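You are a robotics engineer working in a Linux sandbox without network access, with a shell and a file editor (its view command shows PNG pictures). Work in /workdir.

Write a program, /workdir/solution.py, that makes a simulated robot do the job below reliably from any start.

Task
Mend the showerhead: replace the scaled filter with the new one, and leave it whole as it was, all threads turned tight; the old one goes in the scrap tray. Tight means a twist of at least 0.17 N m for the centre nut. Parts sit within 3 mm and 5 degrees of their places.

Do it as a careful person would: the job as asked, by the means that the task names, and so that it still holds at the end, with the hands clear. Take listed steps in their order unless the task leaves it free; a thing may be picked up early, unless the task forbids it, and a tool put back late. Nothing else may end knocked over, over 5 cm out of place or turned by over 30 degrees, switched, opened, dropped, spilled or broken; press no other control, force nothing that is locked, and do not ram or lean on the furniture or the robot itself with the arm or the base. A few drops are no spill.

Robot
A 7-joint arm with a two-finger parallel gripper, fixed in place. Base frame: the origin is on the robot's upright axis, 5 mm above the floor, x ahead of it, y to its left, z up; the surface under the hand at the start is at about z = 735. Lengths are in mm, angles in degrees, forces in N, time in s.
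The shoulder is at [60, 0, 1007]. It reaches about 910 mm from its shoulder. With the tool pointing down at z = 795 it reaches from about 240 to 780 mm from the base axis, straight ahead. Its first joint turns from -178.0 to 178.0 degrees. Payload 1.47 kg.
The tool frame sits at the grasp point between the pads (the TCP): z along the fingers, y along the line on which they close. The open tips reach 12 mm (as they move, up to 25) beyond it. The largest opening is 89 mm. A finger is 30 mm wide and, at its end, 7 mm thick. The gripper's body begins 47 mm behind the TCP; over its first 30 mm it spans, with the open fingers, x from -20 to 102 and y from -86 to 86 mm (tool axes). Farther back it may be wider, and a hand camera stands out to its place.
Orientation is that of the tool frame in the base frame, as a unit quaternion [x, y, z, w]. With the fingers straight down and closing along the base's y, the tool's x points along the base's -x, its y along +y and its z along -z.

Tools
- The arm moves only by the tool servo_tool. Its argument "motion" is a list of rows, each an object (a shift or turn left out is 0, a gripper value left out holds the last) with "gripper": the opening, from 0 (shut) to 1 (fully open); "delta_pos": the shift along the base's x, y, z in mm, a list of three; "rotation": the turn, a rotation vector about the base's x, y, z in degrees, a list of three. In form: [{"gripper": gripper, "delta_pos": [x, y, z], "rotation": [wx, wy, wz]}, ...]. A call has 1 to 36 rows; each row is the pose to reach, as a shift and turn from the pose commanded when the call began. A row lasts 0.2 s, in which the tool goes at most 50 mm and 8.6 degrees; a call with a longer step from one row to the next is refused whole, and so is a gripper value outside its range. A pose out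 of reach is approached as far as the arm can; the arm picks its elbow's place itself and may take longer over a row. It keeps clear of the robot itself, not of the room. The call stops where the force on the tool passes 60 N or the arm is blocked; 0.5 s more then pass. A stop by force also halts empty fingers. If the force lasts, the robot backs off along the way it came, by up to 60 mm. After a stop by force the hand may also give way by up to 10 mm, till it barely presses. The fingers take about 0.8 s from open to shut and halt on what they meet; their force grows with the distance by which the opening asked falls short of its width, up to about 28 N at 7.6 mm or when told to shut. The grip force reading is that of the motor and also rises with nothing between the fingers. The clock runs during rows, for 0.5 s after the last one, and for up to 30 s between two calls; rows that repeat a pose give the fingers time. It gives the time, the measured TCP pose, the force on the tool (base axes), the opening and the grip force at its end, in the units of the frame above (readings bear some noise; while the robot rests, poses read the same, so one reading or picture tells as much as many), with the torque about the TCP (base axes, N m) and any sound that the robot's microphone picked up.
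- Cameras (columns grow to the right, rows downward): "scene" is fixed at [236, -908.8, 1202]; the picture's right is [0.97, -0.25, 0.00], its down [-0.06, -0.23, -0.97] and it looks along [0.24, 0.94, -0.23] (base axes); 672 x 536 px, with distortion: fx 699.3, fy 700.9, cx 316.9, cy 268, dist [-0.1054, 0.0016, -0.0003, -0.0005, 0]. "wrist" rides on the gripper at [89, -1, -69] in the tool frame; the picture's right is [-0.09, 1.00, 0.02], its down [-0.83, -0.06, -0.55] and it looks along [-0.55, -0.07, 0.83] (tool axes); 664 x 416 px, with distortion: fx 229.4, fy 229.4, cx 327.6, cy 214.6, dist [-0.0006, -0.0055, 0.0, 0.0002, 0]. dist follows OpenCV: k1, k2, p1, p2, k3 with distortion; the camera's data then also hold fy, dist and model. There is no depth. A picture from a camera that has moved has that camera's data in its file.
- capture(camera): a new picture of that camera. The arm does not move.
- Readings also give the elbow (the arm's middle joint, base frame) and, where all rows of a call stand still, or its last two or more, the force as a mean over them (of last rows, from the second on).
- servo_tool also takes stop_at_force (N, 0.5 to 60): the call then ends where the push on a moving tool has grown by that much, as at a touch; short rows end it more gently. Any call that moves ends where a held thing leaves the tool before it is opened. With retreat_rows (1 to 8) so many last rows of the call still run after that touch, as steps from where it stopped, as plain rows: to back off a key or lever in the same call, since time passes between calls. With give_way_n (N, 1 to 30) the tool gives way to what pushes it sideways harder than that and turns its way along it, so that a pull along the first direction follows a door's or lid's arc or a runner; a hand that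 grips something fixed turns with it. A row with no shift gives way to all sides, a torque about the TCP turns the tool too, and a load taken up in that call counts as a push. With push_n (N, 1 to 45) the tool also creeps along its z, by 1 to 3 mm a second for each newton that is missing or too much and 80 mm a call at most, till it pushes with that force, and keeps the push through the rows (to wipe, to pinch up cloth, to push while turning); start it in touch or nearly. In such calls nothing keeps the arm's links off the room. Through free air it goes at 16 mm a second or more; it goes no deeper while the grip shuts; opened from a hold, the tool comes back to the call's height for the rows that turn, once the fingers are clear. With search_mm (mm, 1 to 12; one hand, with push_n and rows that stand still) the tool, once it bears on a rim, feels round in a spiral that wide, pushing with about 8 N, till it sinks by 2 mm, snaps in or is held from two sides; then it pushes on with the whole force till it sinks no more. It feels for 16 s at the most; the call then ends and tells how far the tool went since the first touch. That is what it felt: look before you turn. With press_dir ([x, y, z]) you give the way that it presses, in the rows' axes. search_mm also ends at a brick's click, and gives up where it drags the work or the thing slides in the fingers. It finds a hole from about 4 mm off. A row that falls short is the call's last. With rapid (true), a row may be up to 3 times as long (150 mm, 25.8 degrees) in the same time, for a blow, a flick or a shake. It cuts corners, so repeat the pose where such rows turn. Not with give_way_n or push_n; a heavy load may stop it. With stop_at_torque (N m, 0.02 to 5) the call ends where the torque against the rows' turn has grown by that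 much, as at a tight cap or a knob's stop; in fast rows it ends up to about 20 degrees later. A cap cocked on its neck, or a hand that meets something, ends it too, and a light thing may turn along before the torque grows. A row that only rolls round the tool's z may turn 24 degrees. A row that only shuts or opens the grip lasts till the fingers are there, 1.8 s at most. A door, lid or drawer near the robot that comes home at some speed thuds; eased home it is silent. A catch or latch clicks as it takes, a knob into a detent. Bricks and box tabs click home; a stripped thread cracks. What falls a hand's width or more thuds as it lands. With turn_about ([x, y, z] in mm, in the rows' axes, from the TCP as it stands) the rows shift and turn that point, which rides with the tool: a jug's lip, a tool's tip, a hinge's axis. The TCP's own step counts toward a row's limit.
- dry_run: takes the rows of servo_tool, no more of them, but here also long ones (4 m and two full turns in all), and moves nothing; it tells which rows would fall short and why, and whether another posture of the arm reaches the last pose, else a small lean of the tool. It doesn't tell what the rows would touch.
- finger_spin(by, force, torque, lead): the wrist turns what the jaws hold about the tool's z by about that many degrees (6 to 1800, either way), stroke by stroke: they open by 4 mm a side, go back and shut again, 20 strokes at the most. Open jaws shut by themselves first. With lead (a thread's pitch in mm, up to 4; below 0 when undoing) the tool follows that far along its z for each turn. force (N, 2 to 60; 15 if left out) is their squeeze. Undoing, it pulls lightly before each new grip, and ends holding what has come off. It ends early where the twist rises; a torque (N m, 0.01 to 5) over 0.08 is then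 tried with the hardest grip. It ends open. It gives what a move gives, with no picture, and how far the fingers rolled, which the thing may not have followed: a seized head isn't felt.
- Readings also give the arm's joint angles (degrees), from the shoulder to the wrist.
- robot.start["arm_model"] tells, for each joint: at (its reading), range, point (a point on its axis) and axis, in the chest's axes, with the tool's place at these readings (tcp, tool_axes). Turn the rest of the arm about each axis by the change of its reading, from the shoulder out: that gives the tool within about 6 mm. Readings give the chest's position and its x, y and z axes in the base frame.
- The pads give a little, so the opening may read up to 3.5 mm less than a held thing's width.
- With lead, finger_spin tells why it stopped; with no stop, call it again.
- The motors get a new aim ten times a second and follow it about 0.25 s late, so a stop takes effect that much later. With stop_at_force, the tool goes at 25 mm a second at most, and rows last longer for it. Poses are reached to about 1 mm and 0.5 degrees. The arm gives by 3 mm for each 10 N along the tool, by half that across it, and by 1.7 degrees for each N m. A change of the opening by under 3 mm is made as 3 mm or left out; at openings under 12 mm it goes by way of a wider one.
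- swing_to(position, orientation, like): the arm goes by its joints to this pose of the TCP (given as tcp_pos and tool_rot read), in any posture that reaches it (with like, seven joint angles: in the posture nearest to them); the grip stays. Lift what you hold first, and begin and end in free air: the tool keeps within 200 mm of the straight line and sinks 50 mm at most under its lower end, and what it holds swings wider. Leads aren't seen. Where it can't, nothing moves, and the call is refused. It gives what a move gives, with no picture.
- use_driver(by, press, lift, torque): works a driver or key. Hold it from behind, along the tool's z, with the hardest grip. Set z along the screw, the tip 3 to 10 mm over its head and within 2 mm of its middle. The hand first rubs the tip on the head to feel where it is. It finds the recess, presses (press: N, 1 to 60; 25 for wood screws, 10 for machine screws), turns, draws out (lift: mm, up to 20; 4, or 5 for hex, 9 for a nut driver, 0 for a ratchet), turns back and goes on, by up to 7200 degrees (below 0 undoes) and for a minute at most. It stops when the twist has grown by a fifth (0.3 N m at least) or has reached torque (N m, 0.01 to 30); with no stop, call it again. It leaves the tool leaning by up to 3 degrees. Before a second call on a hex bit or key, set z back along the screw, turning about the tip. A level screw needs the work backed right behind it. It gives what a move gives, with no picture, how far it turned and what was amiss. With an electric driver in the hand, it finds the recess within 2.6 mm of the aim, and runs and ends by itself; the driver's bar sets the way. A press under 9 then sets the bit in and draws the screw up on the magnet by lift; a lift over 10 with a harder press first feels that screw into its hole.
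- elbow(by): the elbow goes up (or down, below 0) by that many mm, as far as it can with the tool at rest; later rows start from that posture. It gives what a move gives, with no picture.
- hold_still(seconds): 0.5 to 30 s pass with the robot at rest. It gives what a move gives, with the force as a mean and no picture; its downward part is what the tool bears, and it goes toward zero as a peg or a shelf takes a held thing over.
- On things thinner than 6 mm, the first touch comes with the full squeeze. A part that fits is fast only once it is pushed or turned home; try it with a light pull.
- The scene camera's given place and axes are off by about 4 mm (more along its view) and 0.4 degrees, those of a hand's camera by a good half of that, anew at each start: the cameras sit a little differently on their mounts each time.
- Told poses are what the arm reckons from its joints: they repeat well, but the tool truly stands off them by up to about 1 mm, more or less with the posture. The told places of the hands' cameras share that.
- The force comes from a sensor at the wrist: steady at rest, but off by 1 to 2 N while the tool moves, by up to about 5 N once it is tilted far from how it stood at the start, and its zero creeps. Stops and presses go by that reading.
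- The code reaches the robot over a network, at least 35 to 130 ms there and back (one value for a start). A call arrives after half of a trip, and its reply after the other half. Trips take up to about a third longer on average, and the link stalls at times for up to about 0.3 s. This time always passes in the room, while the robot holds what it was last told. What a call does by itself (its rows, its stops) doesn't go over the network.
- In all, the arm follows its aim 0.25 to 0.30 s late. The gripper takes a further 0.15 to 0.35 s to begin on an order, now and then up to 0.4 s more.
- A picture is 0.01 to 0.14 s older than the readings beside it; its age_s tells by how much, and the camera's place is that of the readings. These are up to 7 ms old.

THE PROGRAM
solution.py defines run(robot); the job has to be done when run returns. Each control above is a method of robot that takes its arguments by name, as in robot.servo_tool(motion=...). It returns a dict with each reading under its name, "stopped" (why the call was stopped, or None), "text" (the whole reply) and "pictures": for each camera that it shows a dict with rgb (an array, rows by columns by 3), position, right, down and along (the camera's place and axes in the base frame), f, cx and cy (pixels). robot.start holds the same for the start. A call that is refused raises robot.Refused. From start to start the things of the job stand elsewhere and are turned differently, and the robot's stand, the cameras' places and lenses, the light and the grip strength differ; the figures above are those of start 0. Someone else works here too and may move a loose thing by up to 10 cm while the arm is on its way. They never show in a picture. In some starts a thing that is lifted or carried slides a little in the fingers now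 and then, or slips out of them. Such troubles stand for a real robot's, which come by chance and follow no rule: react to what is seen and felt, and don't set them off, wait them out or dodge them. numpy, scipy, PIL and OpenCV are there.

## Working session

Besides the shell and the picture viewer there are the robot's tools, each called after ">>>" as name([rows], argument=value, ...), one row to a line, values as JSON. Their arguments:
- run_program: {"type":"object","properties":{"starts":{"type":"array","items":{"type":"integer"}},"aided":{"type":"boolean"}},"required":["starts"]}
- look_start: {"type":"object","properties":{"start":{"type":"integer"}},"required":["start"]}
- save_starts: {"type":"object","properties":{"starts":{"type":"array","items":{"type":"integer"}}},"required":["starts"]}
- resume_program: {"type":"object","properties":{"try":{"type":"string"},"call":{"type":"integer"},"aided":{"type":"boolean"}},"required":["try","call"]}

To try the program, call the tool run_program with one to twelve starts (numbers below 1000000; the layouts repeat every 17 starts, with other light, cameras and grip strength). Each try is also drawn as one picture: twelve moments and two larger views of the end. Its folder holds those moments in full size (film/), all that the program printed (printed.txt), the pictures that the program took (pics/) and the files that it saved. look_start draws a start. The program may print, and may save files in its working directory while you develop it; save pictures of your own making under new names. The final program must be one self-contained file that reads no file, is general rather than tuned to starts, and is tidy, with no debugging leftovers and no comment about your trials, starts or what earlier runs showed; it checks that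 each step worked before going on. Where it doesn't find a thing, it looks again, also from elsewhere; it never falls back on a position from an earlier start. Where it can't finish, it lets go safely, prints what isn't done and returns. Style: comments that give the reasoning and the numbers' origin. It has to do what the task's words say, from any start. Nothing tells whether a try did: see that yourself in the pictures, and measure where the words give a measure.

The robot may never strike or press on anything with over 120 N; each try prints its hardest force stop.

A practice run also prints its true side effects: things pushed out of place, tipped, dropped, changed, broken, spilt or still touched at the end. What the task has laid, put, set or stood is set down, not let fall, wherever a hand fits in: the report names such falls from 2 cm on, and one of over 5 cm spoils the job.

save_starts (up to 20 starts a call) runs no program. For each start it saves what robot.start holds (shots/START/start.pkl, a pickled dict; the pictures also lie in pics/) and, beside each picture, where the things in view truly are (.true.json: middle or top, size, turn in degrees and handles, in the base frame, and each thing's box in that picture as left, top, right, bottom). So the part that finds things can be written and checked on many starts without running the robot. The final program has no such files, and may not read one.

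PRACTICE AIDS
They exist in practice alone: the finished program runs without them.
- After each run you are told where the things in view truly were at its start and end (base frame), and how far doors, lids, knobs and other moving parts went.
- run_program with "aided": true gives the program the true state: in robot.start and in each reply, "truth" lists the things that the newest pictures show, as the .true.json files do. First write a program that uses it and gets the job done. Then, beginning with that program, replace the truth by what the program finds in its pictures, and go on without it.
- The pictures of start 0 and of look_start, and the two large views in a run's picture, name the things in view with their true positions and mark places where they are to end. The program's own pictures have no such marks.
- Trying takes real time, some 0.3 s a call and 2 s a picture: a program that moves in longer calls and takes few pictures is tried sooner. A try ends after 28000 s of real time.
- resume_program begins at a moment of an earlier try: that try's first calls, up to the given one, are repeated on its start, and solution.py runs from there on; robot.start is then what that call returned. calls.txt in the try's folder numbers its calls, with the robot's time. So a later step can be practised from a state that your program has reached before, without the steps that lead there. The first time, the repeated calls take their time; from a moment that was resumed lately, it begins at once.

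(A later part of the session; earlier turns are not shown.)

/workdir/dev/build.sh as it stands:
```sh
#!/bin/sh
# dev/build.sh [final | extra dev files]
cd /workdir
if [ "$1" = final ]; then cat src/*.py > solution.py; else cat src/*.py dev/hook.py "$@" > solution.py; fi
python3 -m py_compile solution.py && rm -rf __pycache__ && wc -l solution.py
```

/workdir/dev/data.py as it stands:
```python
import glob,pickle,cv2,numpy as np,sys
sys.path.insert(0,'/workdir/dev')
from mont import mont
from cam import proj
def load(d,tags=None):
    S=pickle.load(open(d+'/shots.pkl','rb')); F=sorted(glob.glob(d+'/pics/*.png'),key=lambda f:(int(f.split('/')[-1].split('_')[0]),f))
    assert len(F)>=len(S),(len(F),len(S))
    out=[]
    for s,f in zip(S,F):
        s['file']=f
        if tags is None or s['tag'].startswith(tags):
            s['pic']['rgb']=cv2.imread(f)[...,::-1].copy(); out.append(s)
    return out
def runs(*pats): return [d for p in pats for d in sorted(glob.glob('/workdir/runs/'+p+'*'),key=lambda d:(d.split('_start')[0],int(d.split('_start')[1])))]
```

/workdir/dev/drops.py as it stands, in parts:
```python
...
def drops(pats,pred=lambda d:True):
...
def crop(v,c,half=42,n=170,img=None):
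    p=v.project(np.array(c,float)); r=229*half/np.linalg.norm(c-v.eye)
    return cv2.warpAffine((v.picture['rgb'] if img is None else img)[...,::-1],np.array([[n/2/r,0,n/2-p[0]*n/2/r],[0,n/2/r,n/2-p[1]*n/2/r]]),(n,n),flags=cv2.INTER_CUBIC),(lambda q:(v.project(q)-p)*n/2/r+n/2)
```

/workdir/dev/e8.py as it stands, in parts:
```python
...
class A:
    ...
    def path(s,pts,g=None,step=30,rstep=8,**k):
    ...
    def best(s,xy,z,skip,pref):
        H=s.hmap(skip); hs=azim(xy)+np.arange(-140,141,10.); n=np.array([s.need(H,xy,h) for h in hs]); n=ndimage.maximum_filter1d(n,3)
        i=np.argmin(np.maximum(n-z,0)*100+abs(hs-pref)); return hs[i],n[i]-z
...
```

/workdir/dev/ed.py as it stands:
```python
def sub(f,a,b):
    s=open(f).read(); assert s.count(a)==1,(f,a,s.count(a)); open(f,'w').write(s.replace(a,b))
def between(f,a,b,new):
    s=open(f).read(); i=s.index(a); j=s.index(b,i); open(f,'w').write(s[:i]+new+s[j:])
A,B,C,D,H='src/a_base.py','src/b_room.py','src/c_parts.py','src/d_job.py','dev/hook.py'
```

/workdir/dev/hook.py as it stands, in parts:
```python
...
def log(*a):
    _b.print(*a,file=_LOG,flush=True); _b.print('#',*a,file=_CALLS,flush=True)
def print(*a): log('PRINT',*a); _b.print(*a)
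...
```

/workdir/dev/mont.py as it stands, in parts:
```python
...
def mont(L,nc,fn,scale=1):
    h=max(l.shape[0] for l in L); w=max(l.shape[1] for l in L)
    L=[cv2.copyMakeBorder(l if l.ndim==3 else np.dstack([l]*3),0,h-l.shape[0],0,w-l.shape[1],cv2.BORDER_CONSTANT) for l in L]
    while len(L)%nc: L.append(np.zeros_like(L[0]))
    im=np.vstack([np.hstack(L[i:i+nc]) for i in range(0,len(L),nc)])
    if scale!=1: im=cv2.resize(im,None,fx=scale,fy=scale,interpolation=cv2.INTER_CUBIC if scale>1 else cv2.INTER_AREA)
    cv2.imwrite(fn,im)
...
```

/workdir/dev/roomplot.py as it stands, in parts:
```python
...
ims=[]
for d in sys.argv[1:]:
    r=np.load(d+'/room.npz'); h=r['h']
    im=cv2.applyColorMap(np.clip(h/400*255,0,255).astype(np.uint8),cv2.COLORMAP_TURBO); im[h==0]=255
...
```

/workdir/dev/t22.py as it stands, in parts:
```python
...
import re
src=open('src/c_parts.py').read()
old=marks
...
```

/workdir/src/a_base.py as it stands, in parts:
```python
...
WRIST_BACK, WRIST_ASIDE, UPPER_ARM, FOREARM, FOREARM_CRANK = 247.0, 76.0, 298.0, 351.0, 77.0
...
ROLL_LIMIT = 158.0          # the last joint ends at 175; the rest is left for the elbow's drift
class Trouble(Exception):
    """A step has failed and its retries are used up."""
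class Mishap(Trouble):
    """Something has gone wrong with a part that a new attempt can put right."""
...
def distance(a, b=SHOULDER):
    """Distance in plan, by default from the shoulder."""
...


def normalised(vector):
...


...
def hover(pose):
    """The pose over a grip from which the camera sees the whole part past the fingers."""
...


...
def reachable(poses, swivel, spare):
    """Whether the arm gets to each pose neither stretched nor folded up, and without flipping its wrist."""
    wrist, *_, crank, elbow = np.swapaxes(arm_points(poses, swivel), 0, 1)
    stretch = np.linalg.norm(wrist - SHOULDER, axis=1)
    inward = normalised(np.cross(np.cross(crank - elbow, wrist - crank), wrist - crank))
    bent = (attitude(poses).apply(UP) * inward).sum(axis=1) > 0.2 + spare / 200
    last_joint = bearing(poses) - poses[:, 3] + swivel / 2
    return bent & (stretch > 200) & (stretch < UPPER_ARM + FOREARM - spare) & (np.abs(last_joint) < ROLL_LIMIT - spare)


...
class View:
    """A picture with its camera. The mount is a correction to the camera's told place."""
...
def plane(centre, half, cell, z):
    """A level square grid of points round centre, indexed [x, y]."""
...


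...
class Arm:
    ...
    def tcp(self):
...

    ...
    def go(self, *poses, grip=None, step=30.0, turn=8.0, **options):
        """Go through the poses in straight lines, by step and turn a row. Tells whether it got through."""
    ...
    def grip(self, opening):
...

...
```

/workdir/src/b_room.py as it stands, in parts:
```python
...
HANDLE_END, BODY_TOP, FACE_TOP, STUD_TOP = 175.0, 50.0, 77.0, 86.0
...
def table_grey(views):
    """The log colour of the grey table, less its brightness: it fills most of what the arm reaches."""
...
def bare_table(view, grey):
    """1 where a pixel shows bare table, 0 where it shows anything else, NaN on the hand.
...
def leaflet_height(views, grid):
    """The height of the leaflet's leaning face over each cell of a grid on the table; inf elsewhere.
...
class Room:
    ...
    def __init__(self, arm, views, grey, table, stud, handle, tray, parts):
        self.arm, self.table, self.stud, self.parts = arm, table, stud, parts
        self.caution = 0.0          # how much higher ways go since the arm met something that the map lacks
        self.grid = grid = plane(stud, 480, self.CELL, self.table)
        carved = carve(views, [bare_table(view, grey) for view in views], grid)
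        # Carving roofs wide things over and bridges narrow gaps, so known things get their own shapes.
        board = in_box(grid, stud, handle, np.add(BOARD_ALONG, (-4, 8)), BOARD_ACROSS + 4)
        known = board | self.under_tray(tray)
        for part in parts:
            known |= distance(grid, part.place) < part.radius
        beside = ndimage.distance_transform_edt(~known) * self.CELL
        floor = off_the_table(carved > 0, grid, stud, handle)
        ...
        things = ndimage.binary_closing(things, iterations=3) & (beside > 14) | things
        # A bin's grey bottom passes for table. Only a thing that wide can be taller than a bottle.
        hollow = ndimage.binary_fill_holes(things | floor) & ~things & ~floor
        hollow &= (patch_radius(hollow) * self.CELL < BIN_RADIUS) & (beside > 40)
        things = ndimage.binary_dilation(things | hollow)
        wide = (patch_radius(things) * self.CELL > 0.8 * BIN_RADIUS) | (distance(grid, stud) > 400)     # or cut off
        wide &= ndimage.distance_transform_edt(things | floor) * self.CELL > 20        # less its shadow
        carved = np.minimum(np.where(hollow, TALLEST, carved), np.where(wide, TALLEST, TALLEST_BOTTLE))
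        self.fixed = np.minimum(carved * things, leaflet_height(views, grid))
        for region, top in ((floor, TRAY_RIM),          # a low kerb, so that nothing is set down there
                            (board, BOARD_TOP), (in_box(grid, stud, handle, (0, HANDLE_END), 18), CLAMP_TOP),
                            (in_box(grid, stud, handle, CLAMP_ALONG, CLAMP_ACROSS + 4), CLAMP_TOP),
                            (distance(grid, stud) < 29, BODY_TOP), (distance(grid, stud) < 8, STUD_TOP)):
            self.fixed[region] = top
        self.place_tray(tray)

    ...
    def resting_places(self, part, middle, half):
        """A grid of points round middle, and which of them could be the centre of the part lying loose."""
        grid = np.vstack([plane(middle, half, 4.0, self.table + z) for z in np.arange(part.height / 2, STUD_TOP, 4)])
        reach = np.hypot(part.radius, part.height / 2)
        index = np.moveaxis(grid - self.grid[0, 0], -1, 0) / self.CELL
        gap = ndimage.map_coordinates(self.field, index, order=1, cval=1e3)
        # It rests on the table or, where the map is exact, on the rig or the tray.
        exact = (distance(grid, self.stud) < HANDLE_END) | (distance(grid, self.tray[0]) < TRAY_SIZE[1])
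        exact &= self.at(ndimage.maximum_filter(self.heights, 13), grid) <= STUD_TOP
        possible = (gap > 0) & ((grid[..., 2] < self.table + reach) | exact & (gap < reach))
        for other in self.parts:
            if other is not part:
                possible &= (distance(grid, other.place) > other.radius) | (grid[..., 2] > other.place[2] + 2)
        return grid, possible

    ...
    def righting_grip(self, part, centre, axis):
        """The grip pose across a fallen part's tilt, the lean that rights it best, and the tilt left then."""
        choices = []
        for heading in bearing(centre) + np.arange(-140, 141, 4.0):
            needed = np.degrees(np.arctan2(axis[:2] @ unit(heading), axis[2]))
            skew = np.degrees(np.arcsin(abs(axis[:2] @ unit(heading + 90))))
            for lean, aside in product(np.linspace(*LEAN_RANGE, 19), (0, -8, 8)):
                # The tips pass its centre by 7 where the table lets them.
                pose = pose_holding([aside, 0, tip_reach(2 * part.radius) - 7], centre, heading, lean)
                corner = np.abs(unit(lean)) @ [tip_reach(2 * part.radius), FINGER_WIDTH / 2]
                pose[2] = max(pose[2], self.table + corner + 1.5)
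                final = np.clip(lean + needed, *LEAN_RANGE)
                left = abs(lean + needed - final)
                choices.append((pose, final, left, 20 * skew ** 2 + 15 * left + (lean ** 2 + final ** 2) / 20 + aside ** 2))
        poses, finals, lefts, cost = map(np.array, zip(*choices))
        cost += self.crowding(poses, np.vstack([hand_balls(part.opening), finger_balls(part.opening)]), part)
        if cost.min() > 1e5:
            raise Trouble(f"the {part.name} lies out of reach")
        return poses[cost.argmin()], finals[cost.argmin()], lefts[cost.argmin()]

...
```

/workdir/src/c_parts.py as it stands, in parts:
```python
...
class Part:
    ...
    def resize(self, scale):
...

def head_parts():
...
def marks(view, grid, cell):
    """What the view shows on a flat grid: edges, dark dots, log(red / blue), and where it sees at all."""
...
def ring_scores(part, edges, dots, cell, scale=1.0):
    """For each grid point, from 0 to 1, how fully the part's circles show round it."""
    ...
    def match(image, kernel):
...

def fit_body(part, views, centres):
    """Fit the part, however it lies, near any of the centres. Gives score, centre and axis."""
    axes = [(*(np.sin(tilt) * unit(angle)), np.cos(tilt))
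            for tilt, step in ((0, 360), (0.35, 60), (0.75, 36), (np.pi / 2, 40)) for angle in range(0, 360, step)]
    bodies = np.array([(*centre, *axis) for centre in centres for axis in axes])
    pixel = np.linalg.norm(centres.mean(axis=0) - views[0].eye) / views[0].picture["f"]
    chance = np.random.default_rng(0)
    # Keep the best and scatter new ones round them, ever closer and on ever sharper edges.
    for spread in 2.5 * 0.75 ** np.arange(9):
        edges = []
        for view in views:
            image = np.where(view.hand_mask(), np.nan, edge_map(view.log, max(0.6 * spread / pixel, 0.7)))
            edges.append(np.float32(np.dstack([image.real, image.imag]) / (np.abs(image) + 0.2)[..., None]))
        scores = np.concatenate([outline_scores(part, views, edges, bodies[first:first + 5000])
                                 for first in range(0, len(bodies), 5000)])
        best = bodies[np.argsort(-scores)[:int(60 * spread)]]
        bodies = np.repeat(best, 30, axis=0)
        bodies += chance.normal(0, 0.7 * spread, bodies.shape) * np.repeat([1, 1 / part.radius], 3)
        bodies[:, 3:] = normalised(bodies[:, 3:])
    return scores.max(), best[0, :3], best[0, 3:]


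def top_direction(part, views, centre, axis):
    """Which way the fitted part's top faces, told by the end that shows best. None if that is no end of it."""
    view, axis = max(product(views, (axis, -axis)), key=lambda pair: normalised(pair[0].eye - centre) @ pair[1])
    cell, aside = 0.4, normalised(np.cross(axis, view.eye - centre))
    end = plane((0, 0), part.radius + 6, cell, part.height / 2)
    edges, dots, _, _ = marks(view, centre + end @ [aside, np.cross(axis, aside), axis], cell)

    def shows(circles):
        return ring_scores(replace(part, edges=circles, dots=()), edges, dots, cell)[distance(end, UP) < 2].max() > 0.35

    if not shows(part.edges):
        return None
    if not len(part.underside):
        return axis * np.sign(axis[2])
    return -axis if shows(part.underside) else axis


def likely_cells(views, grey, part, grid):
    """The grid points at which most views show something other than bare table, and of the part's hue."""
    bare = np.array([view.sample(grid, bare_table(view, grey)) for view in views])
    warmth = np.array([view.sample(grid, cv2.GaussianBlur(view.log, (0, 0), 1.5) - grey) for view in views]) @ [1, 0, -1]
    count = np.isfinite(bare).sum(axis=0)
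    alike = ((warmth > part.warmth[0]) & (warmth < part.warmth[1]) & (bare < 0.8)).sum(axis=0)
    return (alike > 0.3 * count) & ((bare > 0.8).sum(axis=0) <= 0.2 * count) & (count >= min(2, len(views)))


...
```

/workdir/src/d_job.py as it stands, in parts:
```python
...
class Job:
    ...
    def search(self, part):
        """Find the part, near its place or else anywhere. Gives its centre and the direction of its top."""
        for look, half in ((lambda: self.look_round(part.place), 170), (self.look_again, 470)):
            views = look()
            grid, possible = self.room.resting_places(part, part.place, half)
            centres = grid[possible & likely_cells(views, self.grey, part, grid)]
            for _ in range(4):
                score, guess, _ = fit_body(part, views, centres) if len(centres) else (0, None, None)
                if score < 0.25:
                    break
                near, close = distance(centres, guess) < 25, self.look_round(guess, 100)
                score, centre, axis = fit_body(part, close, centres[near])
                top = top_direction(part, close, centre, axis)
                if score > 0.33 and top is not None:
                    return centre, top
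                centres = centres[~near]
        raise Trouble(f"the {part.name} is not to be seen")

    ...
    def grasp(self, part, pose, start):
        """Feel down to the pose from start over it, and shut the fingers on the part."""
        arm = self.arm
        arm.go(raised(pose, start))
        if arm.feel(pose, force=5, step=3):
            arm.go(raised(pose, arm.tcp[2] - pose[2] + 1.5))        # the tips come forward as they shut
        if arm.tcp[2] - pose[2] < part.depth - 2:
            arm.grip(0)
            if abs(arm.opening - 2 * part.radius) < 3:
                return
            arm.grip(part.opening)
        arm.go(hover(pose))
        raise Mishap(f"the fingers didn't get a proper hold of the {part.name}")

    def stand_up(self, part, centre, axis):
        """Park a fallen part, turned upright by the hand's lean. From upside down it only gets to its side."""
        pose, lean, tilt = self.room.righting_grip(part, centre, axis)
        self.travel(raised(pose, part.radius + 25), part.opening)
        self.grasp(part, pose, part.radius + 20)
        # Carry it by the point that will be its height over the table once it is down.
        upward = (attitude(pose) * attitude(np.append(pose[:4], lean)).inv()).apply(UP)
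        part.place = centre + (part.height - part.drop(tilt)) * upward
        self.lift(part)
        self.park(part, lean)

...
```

```bash
cd /workdir; for f in runs/025_start{1,3,7,8}/log.txt; do echo $f; grep -h "^fit_body spray\|^top_d" $f | sed 's/yaw.*//; s/fit_body [a-z]* //; s/\(\.[0-9][0-9]\)[0-9]*/\1/g' | grep -A1 -m4 "^face" | tr -s ' ' | cut -c1-120 ; done; cat >> dev/drops.py <<'E'
import re
def searches(pats,name=None):
    """groups of search views from ordinary runs"""
    for r in runs(*pats):
        L=open(r+'/log.txt').read(); cal=re.findall(r'calibrate \[(.*)\] \[(.*)\] (\S+)',L)
        if len(cal)<3: continue
        mount,stud,_=[np.array(x.split(),float) for x in cal[-1]]; k=float(cal[-1][2])*float(cal[-2][2]); S=load(r)
        g=table_grey([View(s['pic'],s['state']) for s in S[2:9]]); T=[s['state']['t'] for s in S]; t=0; last=-1; seen=0
        for l in open(r+'/mycalls.txt'):
            if l[0].isdigit():
                w=l.split(); t=float(w[3]) if w[3][0].isdigit() else t
            m=re.match(r'# fit_body (\w+ \w+) n (\d+) s (\S+) \[(.*?)\] tilt (\S+) true \[(.*?)\] tilt (\S+)',l)
            if not m: continue
            i=np.searchsorted(T,t+.01)
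            if i==last: continue
            j=i
            while j>max(last,0) and S[j-1]['tag']==S[i-1]['tag']: j-=1
            last=i
            if name and m[1]!=name: continue
            p=[q for q in head_parts() if q.name==m[1]][0]; p.resize(k); tr=S[i-1]['truth'][{'new filter':'filter'}.get(p.name,p.name)]
            yield dict(name=r.split('runs/')[1],p=p,V=[View(s['pic'],s['state'],mount) for s in S[j:i]],grey=g,n=int(m[2]),s=float(m[3]),c=np.array(m[4].split(),float),tc=np.array(tr['centre'],float),tilt=tr['tilt'],table=stud[2]-k*FACE_TOP,stud=stud)
E
python3 - <<'E'
exec(open('dev/drops.py').read())
out=[]; done=set()
for d in searches(['025'],'spray face'):
    if d['tilt']==90 and d['name'] not in done and d['tc'][2]>700:
        done.add(d['name'])
        for v in (d['V']*3)[:3]:
            im=v.picture['rgb'].copy(); b=bare_table(v,d['grey'])>.5; im[b^ndimage.binary_erosion(b)]=(0,255,0); out.append(crop(v,d['tc'],50,img=im)[0])
mont(out,6,'tmp/m.png')
E
```

```text
runs/025_start1/log.txt
face n 2848 s 0.25 [347.47 389.11 777.84] tilt 90 true [348.0, 389.0, 820.0] tilt 90 
face n 33680 s 0.30 [-83.72 171.9 760.2 ] tilt 42 true [348.0, 389.0, 820.0] tilt 90 
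face n 2862 s 0.24 [346.42 391.08 776.89] tilt 86 true [348.0, 389.0, 820.0] tilt 90 
face n 33607 s 0.32 [-74.61 179.43 788.01] tilt 82 true [348.0, 389.0, 820.0] tilt 90 
face n 2839 s 0.25 [345.16 386.82 777.48] tilt 90 true [348.0, 389.0, 820.0] tilt 90 
runs/025_start3/log.txt
face n 2783 s 0.25 [545.89 286.59 809.01] tilt 44 true [387.0, 411.0, 764.0] tilt 0 
face n 686 s 0.15 [556.32 269.18 788.13] tilt 41 true [387.0, 411.0, 764.0] tilt 0 
top_direction None
face n 2097 s 0.33 [386.04 411.41 765.12] tilt 89 true [387.0, 411.0, 764.0] tilt 0 
face n 586 s 0.35 [385.97 410.66 763.8 ] tilt 90 true [387.0, 411.0, 764.0] tilt 0 
top_direction [ 0.33 -0.94 0. ]
runs/025_start7/log.txt
face n 5588 s 0.28 [609.86 288.81 751.43] tilt 38 true [460.0, 438.0, 802.0] tilt 90 
face n 861 s 0.21 [614.51 309.13 747.82] tilt 82 true [460.0, 438.0, 802.0] tilt 90 
top_direction None
face n 4727 s 0.26 [459.85 439.22 766.21] tilt 90 true [460.0, 438.0, 802.0] tilt 90 
face n 554 s 0.31 [458.54 438.25 765.18] tilt 88 true [460.0, 438.0, 802.0] tilt 90 
top_direction None
runs/025_start8/log.txt
face n 6018 s 0.33 [475.73 169.2 762.97] tilt 89 true [707.0, 61.0, 763.0] tilt 0 
face n 574 s 0.35 [475.6 168.92 762.79] tilt 89 true [707.0, 61.0, 763.0] tilt 0 
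top_direction [-0.12 0.99 0.01]
face n 5039 s 0.40 [473.88 177.09 747.95] tilt 2 true [707.0, 61.0, 763.0] tilt 0 
face n 625 s 0.40 [474.72 177.07 748.16] tilt 1 true [707.0, 61.0, 763.0] tilt 0 
top_direction [ 0.03 0. -1. ]
```

View /workdir/tmp/m.png

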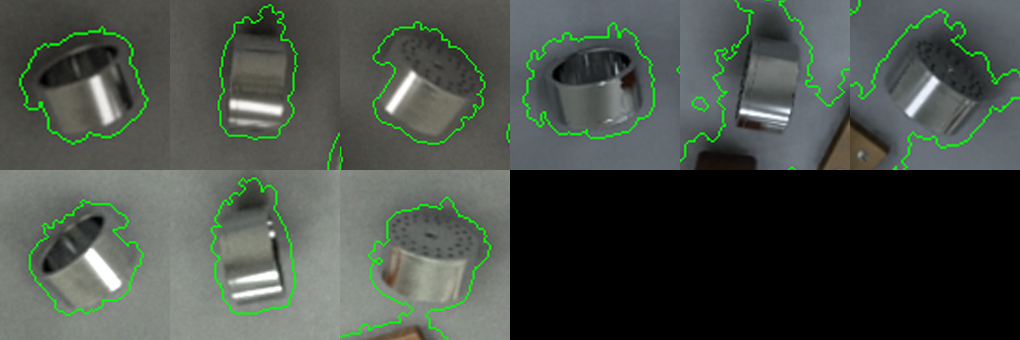

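```bash
cd /workdir && cat > dev/t24.py <<'E'
exec(open('dev/drops.py').read())
src=open('src/c_parts.py').read(); src=src[src.index('def fit_body'):src.index('def top_direction')].replace('+ 0.2)','+ K)'); exec(src)
R={}; nf=0
for d in searches(['025']):
    p=d['p']; close=d['n']<1200; true=distance(d['c'],d['tc'])<8
    if len(d['V'])>3 or not d['V']: continue
    if not true:
        nf+=1
        if nf%2: continue
    cs=d['c']+np.array(list(product((-8,-4,0,4,8),(-8,-4,0,4,8),(-4,0,4)))); sc=[]
    for K in (0.2,0.1,0.05,0.025): sc.append(fit_body(p,d['V'],cs)[0])
    R.setdefault((p.name,'close' if close else 'wide',true),[]).append(sc)
for k in sorted(R): a=np.array(R[k]); print(k,len(a),a.min(0) if k[2] else a.max(0),np.median(a,0))
E
time python3 dev/t24.py
```

```text
('centre nut', 'close', True) 9 [0.46 0.53 0.58 0.61] [0.58 0.66 0.72 0.75]
('centre nut', 'wide', True) 7 [0.45 0.54 0.61 0.65] [0.55 0.62 0.67 0.7 ]
('new filter', 'close', False) 1 [0.27 0.34 0.4  0.45] [0.27 0.34 0.4  0.45]
('new filter', 'close', True) 13 [0.37 0.46 0.53 0.58] [0.48 0.57 0.64 0.69]
('new filter', 'wide', True) 11 [0.38 0.47 0.53 0.58] [0.5  0.59 0.66 0.71]
('spray face', 'close', False) 9 [0.29 0.34 0.36 0.4 ] [0.23 0.28 0.33 0.35]
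('spray face', 'close', True) 26 [0.3  0.38 0.45 0.49] [0.39 0.48 0.55 0.61]
('spray face', 'wide', False) 10 [0.43 0.54 0.62 0.69] [0.35 0.43 0.5  0.55]
('spray face', 'wide', True) 22 [0.24 0.3  0.36 0.4 ] [0.37 0.46 0.54 0.59]
('spreader disc', 'close', True) 16 [0.53 0.65 0.74 0.79] [0.56 0.68 0.76 0.82]
('spreader disc', 'wide', True) 6 [0.54 0.66 0.75 0.81] [0.58 0.69 0.78 0.82]
real	6m30.128s
user	6m26.264s
sys	0m4.535s
```

```bash
cd /workdir && python3 - <<'E'
exec(open('dev/ed.py').read())
sub(C,'(np.abs(image) + 0.2)','(np.abs(image) + 0.05)')
sub(C,'    if not shows(part.edges):\n','    if not (shows(part.edges) or len(part.dots)):       # chrome that mirrors the table may show no rim\n')
sub(D,'if score < 0.25:','if score < 0.3:')
sub(D,'if score > 0.33 and top','if score > 0.42 and top')
sub(B,'''        gap = ndimage.map_coordinates(self.field, index, order=1, cval=1e3)
        # It rests''','''        gap = ndimage.map_coordinates(self.field, index, order=1) * (distance(grid) > 280)
        # It rests''')
sub(A,'''    return bent & (stretch > 200) & (stretch < UPPER_ARM + FOREARM - spare) & (np.abs(last_joint) < ROLL_LIMIT - spare)''','''    return (bent & (distance(poses) > 230) & (stretch > 200) & (stretch < UPPER_ARM + FOREARM - spare)
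            & (np.abs(last_joint) < ROLL_LIMIT - spare))''')
E
dev/build.sh dev/extra_lay.py
```

```text
1646 solution.py
```

>>> run_program(starts=[1,3,7,6,12,16], aided=true)

```text
start 1: the program ran to its end; ended at 1375 s after 785 calls; force stops 0; side effects: none; picture: runs/026_start1/film.png
truly, at the start (base frame, mm): filter middle [507.0, 559.0, 764.0], turned 5.0 degrees; spray face middle [539.0, 398.0, 815.0], turned -89.0 degrees; centre nut middle [539.0, 398.0, 837.0], turned 61.0 degrees; scrap top [662.0, 137.0, 754.0], turned -78.0 degrees; cream cleaner middle [434.0, 15.0, 857.0], turned 16.0 degrees; scrap tray middle [662.0, 137.0, 762.0], turned -78.0 degrees
truly, at the end (base frame, mm): spray face middle [539.0, 398.0, 815.0], turned -86.0 degrees; centre nut middle [539.0, 398.0, 837.0], turned 26.0 degrees; scaled filter middle [664.0, 137.0, 768.0], turned -89.0 degrees; scrap top [662.0, 137.0, 754.0], turned -78.0 degrees; scrap tray middle [662.0, 137.0, 762.0], turned -78.0 degrees; leaflet middle [879.0, 314.0, 882.0], turned -81.0 degrees; cream cleaner middle [434.0, 15.0, 857.0], turned 16.0 degrees
The centre nut is down on the face and tight at 0.49 N m.
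The showerhead is mended.

start 3: the program ran to its end; ended at 1506 s after 832 calls; force stops 0; side effects: none; picture: runs/026_start3/film.png
truly, at the start (base frame, mm): filter middle [489.0, 339.0, 750.0], turned -103.0 degrees; spray face middle [579.0, 278.0, 798.0], turned -97.0 degrees; centre nut middle [579.0, 278.0, 819.0], turned 171.0 degrees; scrap top [684.0, 15.0, 741.0], turned -102.0 degrees; scrap tray middle [684.0, 15.0, 750.0], turned -102.0 degrees
truly, at the end (base frame, mm): spray face middle [579.0, 279.0, 798.0], turned -97.0 degrees; centre nut middle [579.0, 278.0, 819.0], turned 12.0 degrees; scaled filter middle [685.0, 18.0, 754.0], turned -97.0 degrees; scrap top [685.0, 15.0, 741.0], turned -102.0 degrees; junior shampoo bottle middle [570.0, 492.0, 840.0], turned -153.0 degrees; leaflet middle [863.0, 114.0, 863.0], turned -100.0 degrees; scrap tray middle [685.0, 15.0, 750.0], turned -102.0 degrees
The centre nut is down on the face and tight at 0.31 N m.
The showerhead is mended.

start 7: the program ran to its end; ended at 1088 s after 599 calls; force stops 0; side effects: none; picture: runs/026_start7/film.png
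truly, at the start (base frame, mm): filter middle [476.0, 479.0, 752.0], turned -162.0 degrees; spray face middle [581.0, 363.0, 799.0], turned -82.0 degrees; centre nut middle [581.0, 363.0, 821.0], turned -116.0 degrees; scrap top [739.0, 118.0, 743.0], turned -70.0 degrees
truly, at the end (base frame, mm): filter middle [582.0, 364.0, 787.0], turned -163.0 degrees; spreader disc middle [638.0, 392.0, 750.0], turned 58.0 degrees; spray face middle [407.0, 387.0, 753.0], turned -82.0 degrees; centre nut middle [479.0, 315.0, 746.0], turned 120.0 degrees; scaled filter middle [737.0, 118.0, 756.0], turned -81.0 degrees; scrap top [739.0, 118.0, 743.0], turned -70.0 degrees; leaflet middle [787.0, 519.0, 877.0], turned -97.0 degrees; scrap tray middle [739.0, 118.0, 751.0], turned -70.0 degrees
Mishap: the fingers didn't get a proper hold of the spreader disc.
Mishap: the fingers didn't get a proper hold of the spreader disc.
Mishap: the fingers didn't get a proper hold of the spreader disc.
Mishap: the fingers didn't get a proper hold of the spreader disc.
Mishap: the fingers didn't get a proper hold of the spreader disc.
Mishap: the fingers didn't get a proper hold of the spreader disc.
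Mishap: the fingers didn't get a proper hold of the spreader disc.
Mishap: the fingers didn't get a proper hold of the spreader disc.
Stopped: 8 attempts have failed. Not done: refit the spreader disc, lay, refit the spray face, lay, screw the centre nut tight.

start 6: the program ran to its end; ended at 1548 s after 866 calls; force stops 0; side effects: none; picture: runs/026_start6/film.png
truly, at the start (base frame, mm): filter middle [687.0, -298.0, 748.0], turned 24.0 degrees; spray face middle [508.0, -358.0, 798.0], turned -139.0 degrees; centre nut middle [508.0, -358.0, 821.0], turned 175.0 degrees; scrap top [407.0, -648.0, 739.0], turned -134.0 degrees; spray bottle middle [306.0, -321.0, 870.0], turned 1.0 degrees; tumbler middle [190.0, -591.0, 781.0], turned 55.0 degrees
truly, at the end (base frame, mm): spray face middle [509.0, -358.0, 798.0], turned -39.0 degrees; centre nut middle [508.0, -358.0, 820.0], turned -19.0 degrees; scaled filter middle [405.0, -642.0, 752.0], turned -139.0 degrees; scrap top [407.0, -648.0, 739.0], turned -134.0 degrees; spray bottle middle [306.0, -321.0, 870.0], turned 1.0 degrees; leaflet middle [806.0, -532.0, 874.0], turned -143.0 degrees; scrap tray middle [407.0, -648.0, 747.0], turned -134.0 degrees
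Mishap: the new filter doesn't stand where it was put.
Mishap: the new filter has slid in the fingers.
Mishap: the spreader disc slipped out of the fingers.
Mishap: the spray face slipped out of the fingers.
The centre nut is down on the face and tight at 0.39 N m.
The showerhead is mended.

start 12: the program ran to its end; ended at 1634 s after 884 calls; force stops 0; side effects: none; picture: runs/026_start12/film.png
truly, at the start (base frame, mm): filter middle [638.0, -349.0, 757.0], turned -148.0 degrees; spray face middle [389.0, -452.0, 806.0], turned -120.0 degrees; centre nut middle [389.0, -452.0, 827.0], turned -120.0 degrees; scrap top [527.0, -495.0, 748.0], turned -77.0 degrees; spray bottle middle [287.0, -271.0, 878.0], turned -68.0 degrees
truly, at the end (base frame, mm): spray face middle [389.0, -453.0, 806.0], turned -120.0 degrees; centre nut middle [389.0, -452.0, 827.0], turned -8.0 degrees; scaled filter middle [525.0, -495.0, 761.0], turned -116.0 degrees; scrap top [528.0, -495.0, 748.0], turned -77.0 degrees; spray bottle middle [287.0, -271.0, 879.0], turned -68.0 degrees; scrap tray middle [528.0, -495.0, 756.0], turned -77.0 degrees; tumbler middle [490.0, -270.0, 790.0], turned -113.0 degrees; leaflet middle [675.0, -623.0, 875.0], turned -123.0 degrees
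Mishap: the centre nut slipped out of the fingers.
Mishap: the centre nut doesn't stand where it was put.
The centre nut is down on the face and tight at 0.40 N m.
The showerhead is mended.

start 16: the program ran to its end; ended at 816 s after 456 calls; force stops 0; side effects: none; picture: runs/026_start16/film.png
truly, at the start (base frame, mm): filter middle [596.0, 446.0, 758.0], turned 101.0 degrees; spray face middle [507.0, 442.0, 805.0], turned -79.0 degrees; centre nut middle [507.0, 442.0, 825.0], turned -79.0 degrees; scrap top [667.0, 220.0, 749.0], turned -88.0 degrees; shower gel bottle middle [434.0, 223.0, 837.0], turned 77.0 degrees
truly, at the end (base frame, mm): filter middle [369.0, 309.0, 764.0], turned 178.0 degrees; spreader disc middle [297.0, 430.0, 749.0], turned -78.0 degrees; spray face middle [369.0, 502.0, 758.0], turned -78.0 degrees; centre nut middle [405.0, 394.0, 752.0], turned -49.0 degrees; scaled filter middle [668.0, 222.0, 762.0], turned -80.0 degrees; scrap top [667.0, 220.0, 749.0], turned -88.0 degrees; shower gel bottle middle [434.0, 223.0, 837.0], turned 77.0 degrees; leaflet middle [754.0, 561.0, 886.0], turned -91.0 degrees; scrap tray middle [667.0, 220.0, 757.0], turned -88.0 degrees
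Stopped: the new filter is not to be seen. Not done: fit the new filter, lay, refit the spreader disc, lay, refit the spray face, lay, screw the centre nut tight.
```

```bash
cd /workdir; grep -m1 -B9 "^# PRINT Mishap" runs/026_start7/mycalls.txt | grep -v "hold " | sed 's/mean force.*//; s/Tz.* o / o /' | cut -c1-190; grep "^righting" runs/026_start7/log.txt | tail -3 | cut -c1-100; grep -h "^DROP\|^righting\|^fit_body\|^release new" runs/026_start16/log.txt | sed 's/array//; s/yaw.*//; s/fit_body [a-z]* //; s/\(\.[0-9][0-9]\)[0-9]*/\1/g' | tr -s ' ' | cut -c1-120 | head -7; tail -1 runs/026_start3/log.txt; python3 dev/roomplot.py runs/026_start16
```

```text
# fit_body spreader disc n 757 s 0.68 [637.56 393.61 750.86] tilt 19 true [638.0, 392.0, 764.0] tilt 19 yaw 58.0
# top_direction [0.33 0.02 0.94]
# righting_grip (array([641.93, 393.17, 768.7 , 174.27, -12.  ]), -30.967584593613317, 0.0) roll 140
402 serv grip/travel 666.9 (([563.,375.8,838.7,149.3,0.]),([-0.8,0.1,0.5])) F [0.0, -0.3, -0.1]  o 58.9 j3 8.9 
403 serv travel/stand_up 669.4 (([641.9,393.2,815.3,174.3,-12.]),([-0.9,-0.2,0.1])) F [0.0, 0.0, 0.3]  o 58.9 j3 6.9
404 serv grasp/stand_up 670.2 (([641.9,393.2,810.3,174.3,-12.]),([-0.6,-0.1,0.4])) F [0.1, 0.0, -0.2]  o 58.9 j3 6.9
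405 serv feel/grasp 673.8 (([641.9,393.2,768.7,174.3,-12.]),([-0.1,0.4,5.8])) F [-0.7, 0.0, 0.6]  o 58.9 j3 6.6
406 serv grasp/stand_up 674.6 (([641.9,393.2,776.,174.3,-12.]),([-0.4,-0.4,-0.8])) F [-0.3, 0.0, -0.3]  o 58.9 j3 6.6
407 serv grasp/stand_up 675.6 (([641.9,393.2,813.7,174.3,-12.]),([-1.,-0.5,-0.2])) F [-0.4, -0.3, -0.2]  o 58.9 j3 7.5
righting_grip (array([641.96, 393.  , 768.29, 174.26, -12.  ]), -31.149084683744636, 0.0) roll 140
righting_grip (array([642.1 , 392.74, 768.35, 174.24, -12.  ]), -30.21578519073713, 0.0) roll 140
righting_grip (array([642.24, 393.  , 768.21, 174.25, -12.  ]), -32.0, 0.8992385102045617) roll 140
DROP new filter side
righting_grip (([583.97, 453.45, 774.59, 147.79, -22. ]), 58.0, 100.0) roll 107
release new filter [368.87 303.15 772.67] over table 1.88 over seat [-137.86 -138.65 -32.99] in hand [-2.48 0. 17.92] t 
DROP laid 90
filter n 3461 s 0.50 [368.46 309.21 764.14] tilt 88 true [369.0, 309.0, 792.0] tilt 90 
filter n 293 s 0.48 [368.35 309.56 764.2 ] tilt 89 true [369.0, 309.0, 792.0] tilt 90 
filter n 3168 s 0.45 [522.76 395.33 791.67] tilt 77 true [369.0, 309.0, 792.0] tilt 90 
SUM calls 832 t 1506.5 j [ 77.  44.  64. 129.] swivel 0 elbow 85 F 11 tw 20 [0.08, 0.15, 0.29, 0.36, 0.44, 0.29, 0.31]
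```

View /workdir/tmp/m.png

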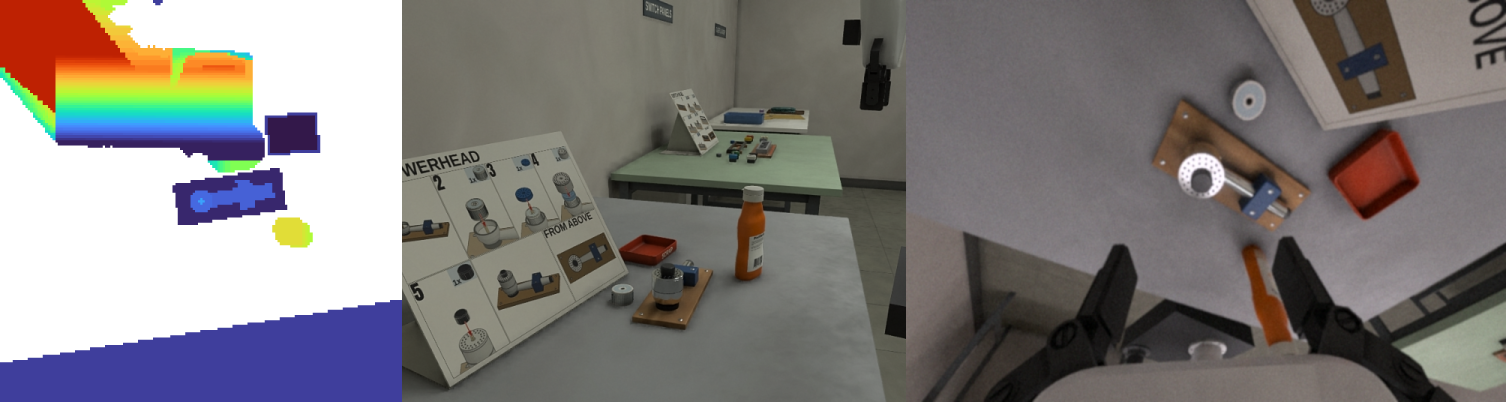

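```bash
cd /workdir && python3 - <<'E'
exec(open('dev/ed.py').read())
between(C,'def top_direction','def likely_cells','''def top_direction(part, views, centre, axis):
    """Which way the fitted part's top faces, as told by the end that shows best."""
    if not len(part.underside):
        return axis * np.sign(axis[2])
    view, axis = max(product(views, (axis, -axis)), key=lambda pair: normalised(pair[0].eye - centre) @ pair[1])
    cell, aside = 0.4, normalised(np.cross(axis, view.eye - centre))
    end = plane((0, 0), part.radius + 6, cell, part.height / 2)
    edges, dots, _, _ = marks(view, centre + end @ [aside, np.cross(axis, aside), axis], cell)
    scores = ring_scores(replace(part, edges=part.underside, dots=()), edges, dots, cell)
    return -axis if scores[distance(end, (0, 0)) < 2].max() > 0.35 else axis


''')
sub(D,'''                top = top_direction(part, close, centre, axis)
                if score > 0.42 and top is not None:
                    return centre, top
''','''                if score > 0.42 and np.linalg.norm(centres - centre, axis=1).min() < 6:
                    return centre, top_direction(part, close, centre, axis)
''')
sub(B,'''        gap = ndimage.map_coordinates(self.field, index, order=1) * (distance(grid) > 280)''','''        gap = ndimage.map_coordinates(self.field, index, order=1, cval=-1e3)''')
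sub(B,'''        possible = (gap > 0) & ((grid[..., 2] < self.table + reach) | exact & (gap < reach))
''','''        possible = (grid[..., 2] < self.table + reach) | exact & (gap < reach)
        possible &= (gap > part.height / 2 - self.CELL) & (distance(grid) > 280)
''')
between(D,'''        if arm.tcp[2] - pose[2] < part.depth - 2:''','    def stand_up','''        arm.grip(0)
        if abs(arm.opening - 2 * part.radius) > 3:
            arm.grip(part.opening)
            arm.go(hover(pose))
            self.room.failed_grips.append(pose)
            raise Mishap(f"the fingers didn't get a proper hold of the {part.name}")

''')
sub(B,'''        self.grid = grid = plane(stud''','''        self.failed_grips = []
        self.grid = grid = plane(stud''')
sub(B,'''        if cost.min() > 1e5:
            raise Trouble(f"the {part.name} lies''','''        for failed in self.failed_grips:
            cost += 2000 * (np.abs(poses - failed).max(axis=1) < 15)
        if cost.min() > 1e5:
            raise Trouble(f"the {part.name} lies''')
E
cat dev/t1.py | head -40; cat > dev/maps.py <<'E'
import sys; sys.path.insert(0,'dev')
from data import *
out=[]
for r in runs(*sys.argv[1:]):
    try: h=np.load(r+'/room.npz')['h']
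    except Exception: continue
    h=h[::-1,::-1][25:-25,25:-25]; im=cv2.applyColorMap(np.uint8(h/400*255),cv2.COLORMAP_TURBO); im[h==0]=255; im=cv2.resize(im,None,fx=2,fy=2,interpolation=0); cv2.putText(im,r.split('start')[1],(4,212),0,.5,(0,0,0),2); out.append(im)
mont(out,6,'tmp/m.png')
E
python3 dev/maps.py 022 026
```

```text
import sys,time; sys.path.insert(0,'/workdir/dev')
from data import *
for f in ('a_base','b_room','c_parts','d_job'): exec(open(f'/workdir/src/{f}.py').read())
np.set_printoptions(precision=0,suppress=True,linewidth=200)
def draw(R,t,name=''):
    im=cv2.applyColorMap(np.uint8(np.sqrt(R.heights/390)*255),cv2.COLORMAP_TURBO); im=cv2.resize(im,None,fx=2,fy=2,interpolation=cv2.INTER_NEAREST)
    for n,o in t.items():
        if 'centre' in o:
            p=(np.array(o['centre'][:2])-R.grid[0,0,:2])/3+1; cv2.polylines(im,[np.int32(cv2.boxPoints(((p[1],p[0]),(o['size'][1]/3,o['size'][0]/3),-o['yaw'])))],True,(255,255,255),1)
            if o['size'][2]>40: cv2.putText(im,n[:3]+'%d/%d'%(o['size'][2],R.at(R.heights,np.array([o['centre']]))[0]),(int(p[1])-25,int(p[0])),0,.4,(255,255,255))
    cv2.putText(im,name,(4,14),0,.5,(255,255,255))
    return im
def build(d):
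    S=[s for s in load(d,('survey',)) if s['cam']=='wrist'][:13]
    if not S: return
    t=S[-1]['truth']; F=t['spray face']; T=t['filter']['foot_top_z'][0]; top=lambda n:np.r_[t[n]['centre'][:2],t[n]['foot_top_z'][1]]
    V=[View(s['pic'],s['state']) for s in S]; P=head_parts()
    grey=table_grey(V[:7]); c,ang=find_rig(V,grey); stud=top('spray face'); tray=find_tray(V,grey,stud,480,T)
    for p in P: p.place=stud+p.seat*UP
    P[4].place=top('filter'); return Room(type('A',(),{'swivel':0.})(),V,grey,T,stud,ang,tray,P),t
if __name__=='__main__':
  L=[]
  for d in runs(*sys.argv[1:]):
    r=build(d)
    if not r: continue
    R,t=r; o=[]
    stops=[(p,p.place) for p in R.parts]+[(R.parts[3],np.append(R.tray[0],R.table+31))]
    for R.arm.swivel in (0,-65,65):
        b=min([(R.sweep(R.parts[0],l),l) for l in LEANS],key=lambda s:s[0][0]+LEAN_COST*abs(s[1]))
        c=max(min((R.grip_heading(*s,l,0)[0]+LEAN_COST*abs(l),l,i) for l in LEANS) for i,s in enumerate(stops))
        o.append('| %.0f l%.0f #%d'%c+' sweep %.0f l%.0f %s'%(b[0][0],b[1],np.array(b[0][1:])-bearing(R.stud)))
    print(d[-11:],*o)
    L.append(draw(R,t,d[-7:]))
  mont(L,5,'/workdir/tmp/m.png')
```

View /workdir/tmp/m.png

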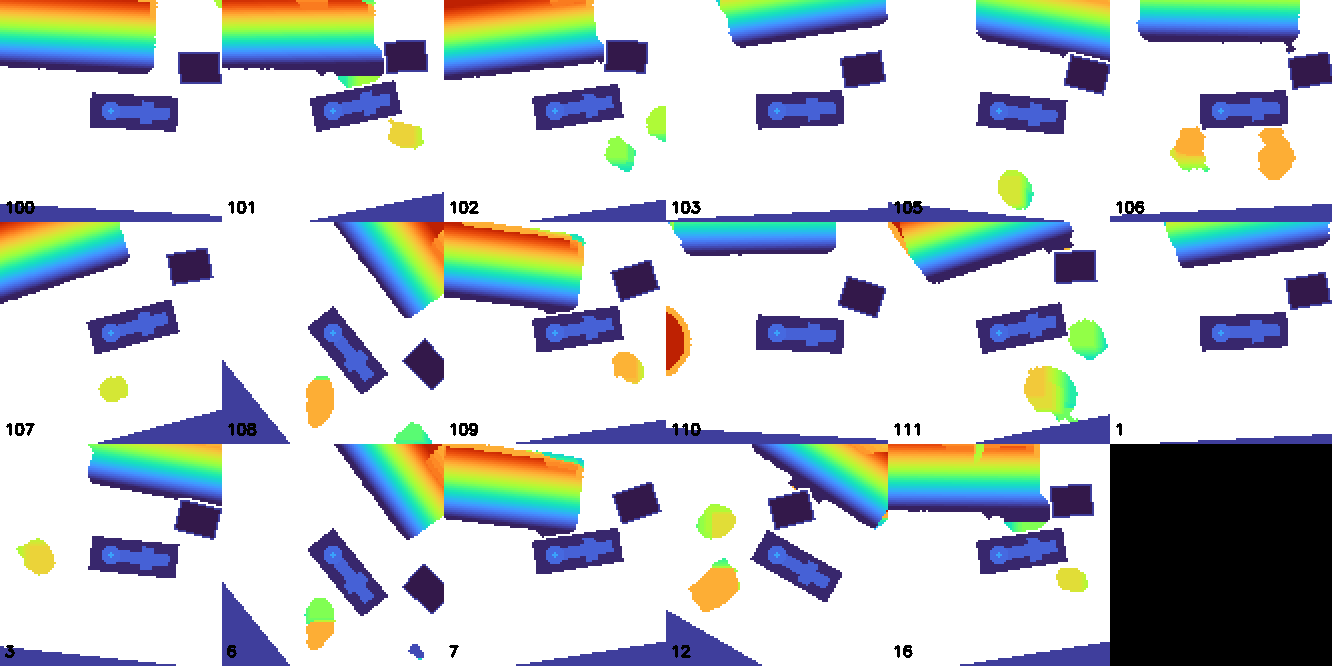

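```bash
cd /workdir && python3 - <<'E'
exec(open('dev/ed.py').read())
sub(B,'''        self.fixed = np.minimum(carved * things, leaflet_height(views, grid))
''','''        # A narrow strip before the leaflet never counts as bare table, but nothing could stand in it.
        leaflet = leaflet_height(views, grid)
        if np.isfinite(leaflet).any():
            things &= np.isfinite(leaflet) | (beside + ndimage.distance_transform_edt(np.isinf(leaflet)) * self.CELL > 80)
        self.fixed = np.minimum(carved * things, leaflet)
''')
E
dev/build.sh dev/extra_lay.py
```

```text
1647 solution.py
```

>>> run_program(starts=[7,16,10], aided=true)

```text
start 7: the program ran to its end; ended at 1352 s after 775 calls; force stops 0; side effects: none; picture: runs/027_start7/film.png
truly, at the start (base frame, mm): filter middle [476.0, 479.0, 752.0], turned -162.0 degrees; spray face middle [581.0, 363.0, 799.0], turned -82.0 degrees; centre nut middle [581.0, 363.0, 821.0], turned -116.0 degrees; scrap top [739.0, 118.0, 743.0], turned -70.0 degrees; shower gel bottle middle [480.0, 145.0, 832.0], turned -123.0 degrees
truly, at the end (base frame, mm): spray face middle [581.0, 364.0, 799.0], turned -83.0 degrees; centre nut middle [581.0, 363.0, 820.0], turned -88.0 degrees; scaled filter middle [737.0, 117.0, 756.0], turned -82.0 degrees; scrap top [739.0, 118.0, 743.0], turned -70.0 degrees; shower gel bottle middle [480.0, 145.0, 832.0], turned -123.0 degrees; leaflet middle [787.0, 519.0, 877.0], turned -97.0 degrees; scrap tray middle [739.0, 118.0, 751.0], turned -70.0 degrees
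Mishap: the new filter slipped out of the fingers.
The centre nut is down on the face and tight at 0.35 N m.
The showerhead is mended.

start 16: the program ran to its end; ended at 1755 s after 1006 calls; force stops 0; side effects: none; picture: runs/027_start16/film.png
truly, at the start (base frame, mm): filter middle [596.0, 446.0, 758.0], turned 101.0 degrees; spray face middle [507.0, 442.0, 805.0], turned -79.0 degrees; centre nut middle [507.0, 442.0, 825.0], turned -79.0 degrees; scrap top [667.0, 220.0, 749.0], turned -88.0 degrees; tumbler middle [421.0, 254.0, 791.0], turned 86.0 degrees
truly, at the end (base frame, mm): spray face middle [507.0, 442.0, 805.0], turned -50.0 degrees; centre nut middle [507.0, 442.0, 825.0], turned 63.0 degrees; scaled filter middle [669.0, 223.0, 762.0], turned -80.0 degrees; scrap top [667.0, 220.0, 749.0], turned -88.0 degrees; tumbler middle [421.0, 254.0, 791.0], turned 86.0 degrees; leaflet middle [754.0, 561.0, 886.0], turned -91.0 degrees; scrap tray middle [667.0, 220.0, 757.0], turned -88.0 degrees
Mishap: the spray face doesn't stand where it was put.
Mishap: the centre nut didn't catch its thread.
The centre nut is down on the face and tight at 0.42 N m.
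The showerhead is mended.

start 10: the program ran to its end; ended at 1480 s after 864 calls; force stops 0; side effects: none; picture: runs/027_start10/film.png
truly, at the start (base frame, mm): filter middle [695.0, 262.0, 749.0], turned 77.0 degrees; spray face middle [579.0, 270.0, 799.0], turned -92.0 degrees; centre nut middle [579.0, 270.0, 820.0], turned -92.0 degrees; scrap top [683.0, 21.0, 739.0], turned -105.0 degrees; toilet roll middle [368.0, 173.0, 784.0], turned 86.0 degrees
truly, at the end (base frame, mm): spray face middle [579.0, 270.0, 799.0], turned -19.0 degrees; centre nut middle [579.0, 270.0, 820.0], turned 144.0 degrees; scaled filter middle [682.0, 23.0, 753.0], turned -92.0 degrees; scrap top [683.0, 21.0, 739.0], turned -105.0 degrees; toilet roll middle [368.0, 173.0, 784.0], turned 86.0 degrees; leaflet middle [908.0, 258.0, 868.0], turned -91.0 degrees; scrap tray middle [683.0, 21.0, 747.0], turned -105.0 degrees
Mishap: the spray face doesn't stand where it was put.
The centre nut is down on the face and tight at 0.47 N m.
The showerhead is mended.
```

```bash
cd /workdir && mkdir -p bak/027 && cp src/*.py bak/027/ && dev/build.sh; grep -B9 "PRINT.*catch" runs/027_start16/mycalls.txt | cut -c1-170 | sed 's/Tz.* j3 [-0-9.]*//'; grep "^release centre\|^choose_grip centre" runs/027_start16/log.txt | tail -5 | cut -c1-150
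```

```text
1617 solution.py
726 serv line_up/screw_on 1227.9 (([504.6,445.5,860.2,124.7,8.]),([1.,-1.4,-0.3])) F [0.2, 0.3, -0.4] 
727 hold upward_force/screw_on 1228.9  F [0.3, 0.4, -0.3]  mean force: [0.28, 0.32, -0.31]
728 serv feel/screw_on 1231.2 (([504.1,445.7,850.2,124.7,8.]),([1.2,-1.,5.6])) F [0.3, 0.3, 0.3] 
729 serv screw_on/move 1238.8 (([509.4,439.8,855.8,-45.3,8.]),([0.8,-0.9,-0.1])) F [0.2, -0.4, 3.0] 
730 serv thread_holds/screw_on 1239.6 (([510.2,438.9,858.7,-45.2,8.2]),([-0.4,0.1,-0.8])) F [0.5, 0.1, -0.4] 
731 hold upward_force/thread_holds 1240.7  F [0.4, 0.0, -0.4]  mean force: [0.42, 0.01, -0.35]
732 serv thread_holds/screw_on 1241.4 (([510.2,438.9,862.7,-45.2,8.2]),([-0.2,-0.1,-1.8])) F [0.4, 0.1, -0.4] 
733 hold upward_force/thread_holds 1242.5  F [0.4, 0.2, -0.3]  mean force: [0.39, 0.16, -0.32]
734 serv back_off/screw_on 1243.5 (([510.2,438.9,873.7,-45.2,8.2]),([-0.4,-0.2,-1.1])) F [0.4, 0.1, -0.5] 
# PRINT Mishap: the centre nut didn't catch its thread.
release centre nut [404.27 393.44 758.88] over table -0.37 over seat [-102.38  -48.37  -72.8 ] in hand [-1.12  0.   17.39] t 1314.6
release centre nut [404.21 393.54 757.61] over table -1.64 over seat [-102.44  -48.27  -74.07] in hand [-0.05  0.   16.22] t 1380.7
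release centre nut [404.03 393.58 758.6 ] over table -0.65 over seat [-102.62  -48.23  -73.08] in hand [-1.12  0.   15.95] t 1446.8
choose_grip centre nut [403.68 395.5  772.89 -45.16   0.  ] roll -94
release centre nut [507.76 440.59 838.46] over table 79.20 over seat [ 1.11 -1.22  6.77] in hand [ 0.48  0.   13.65] t 1537.1
```

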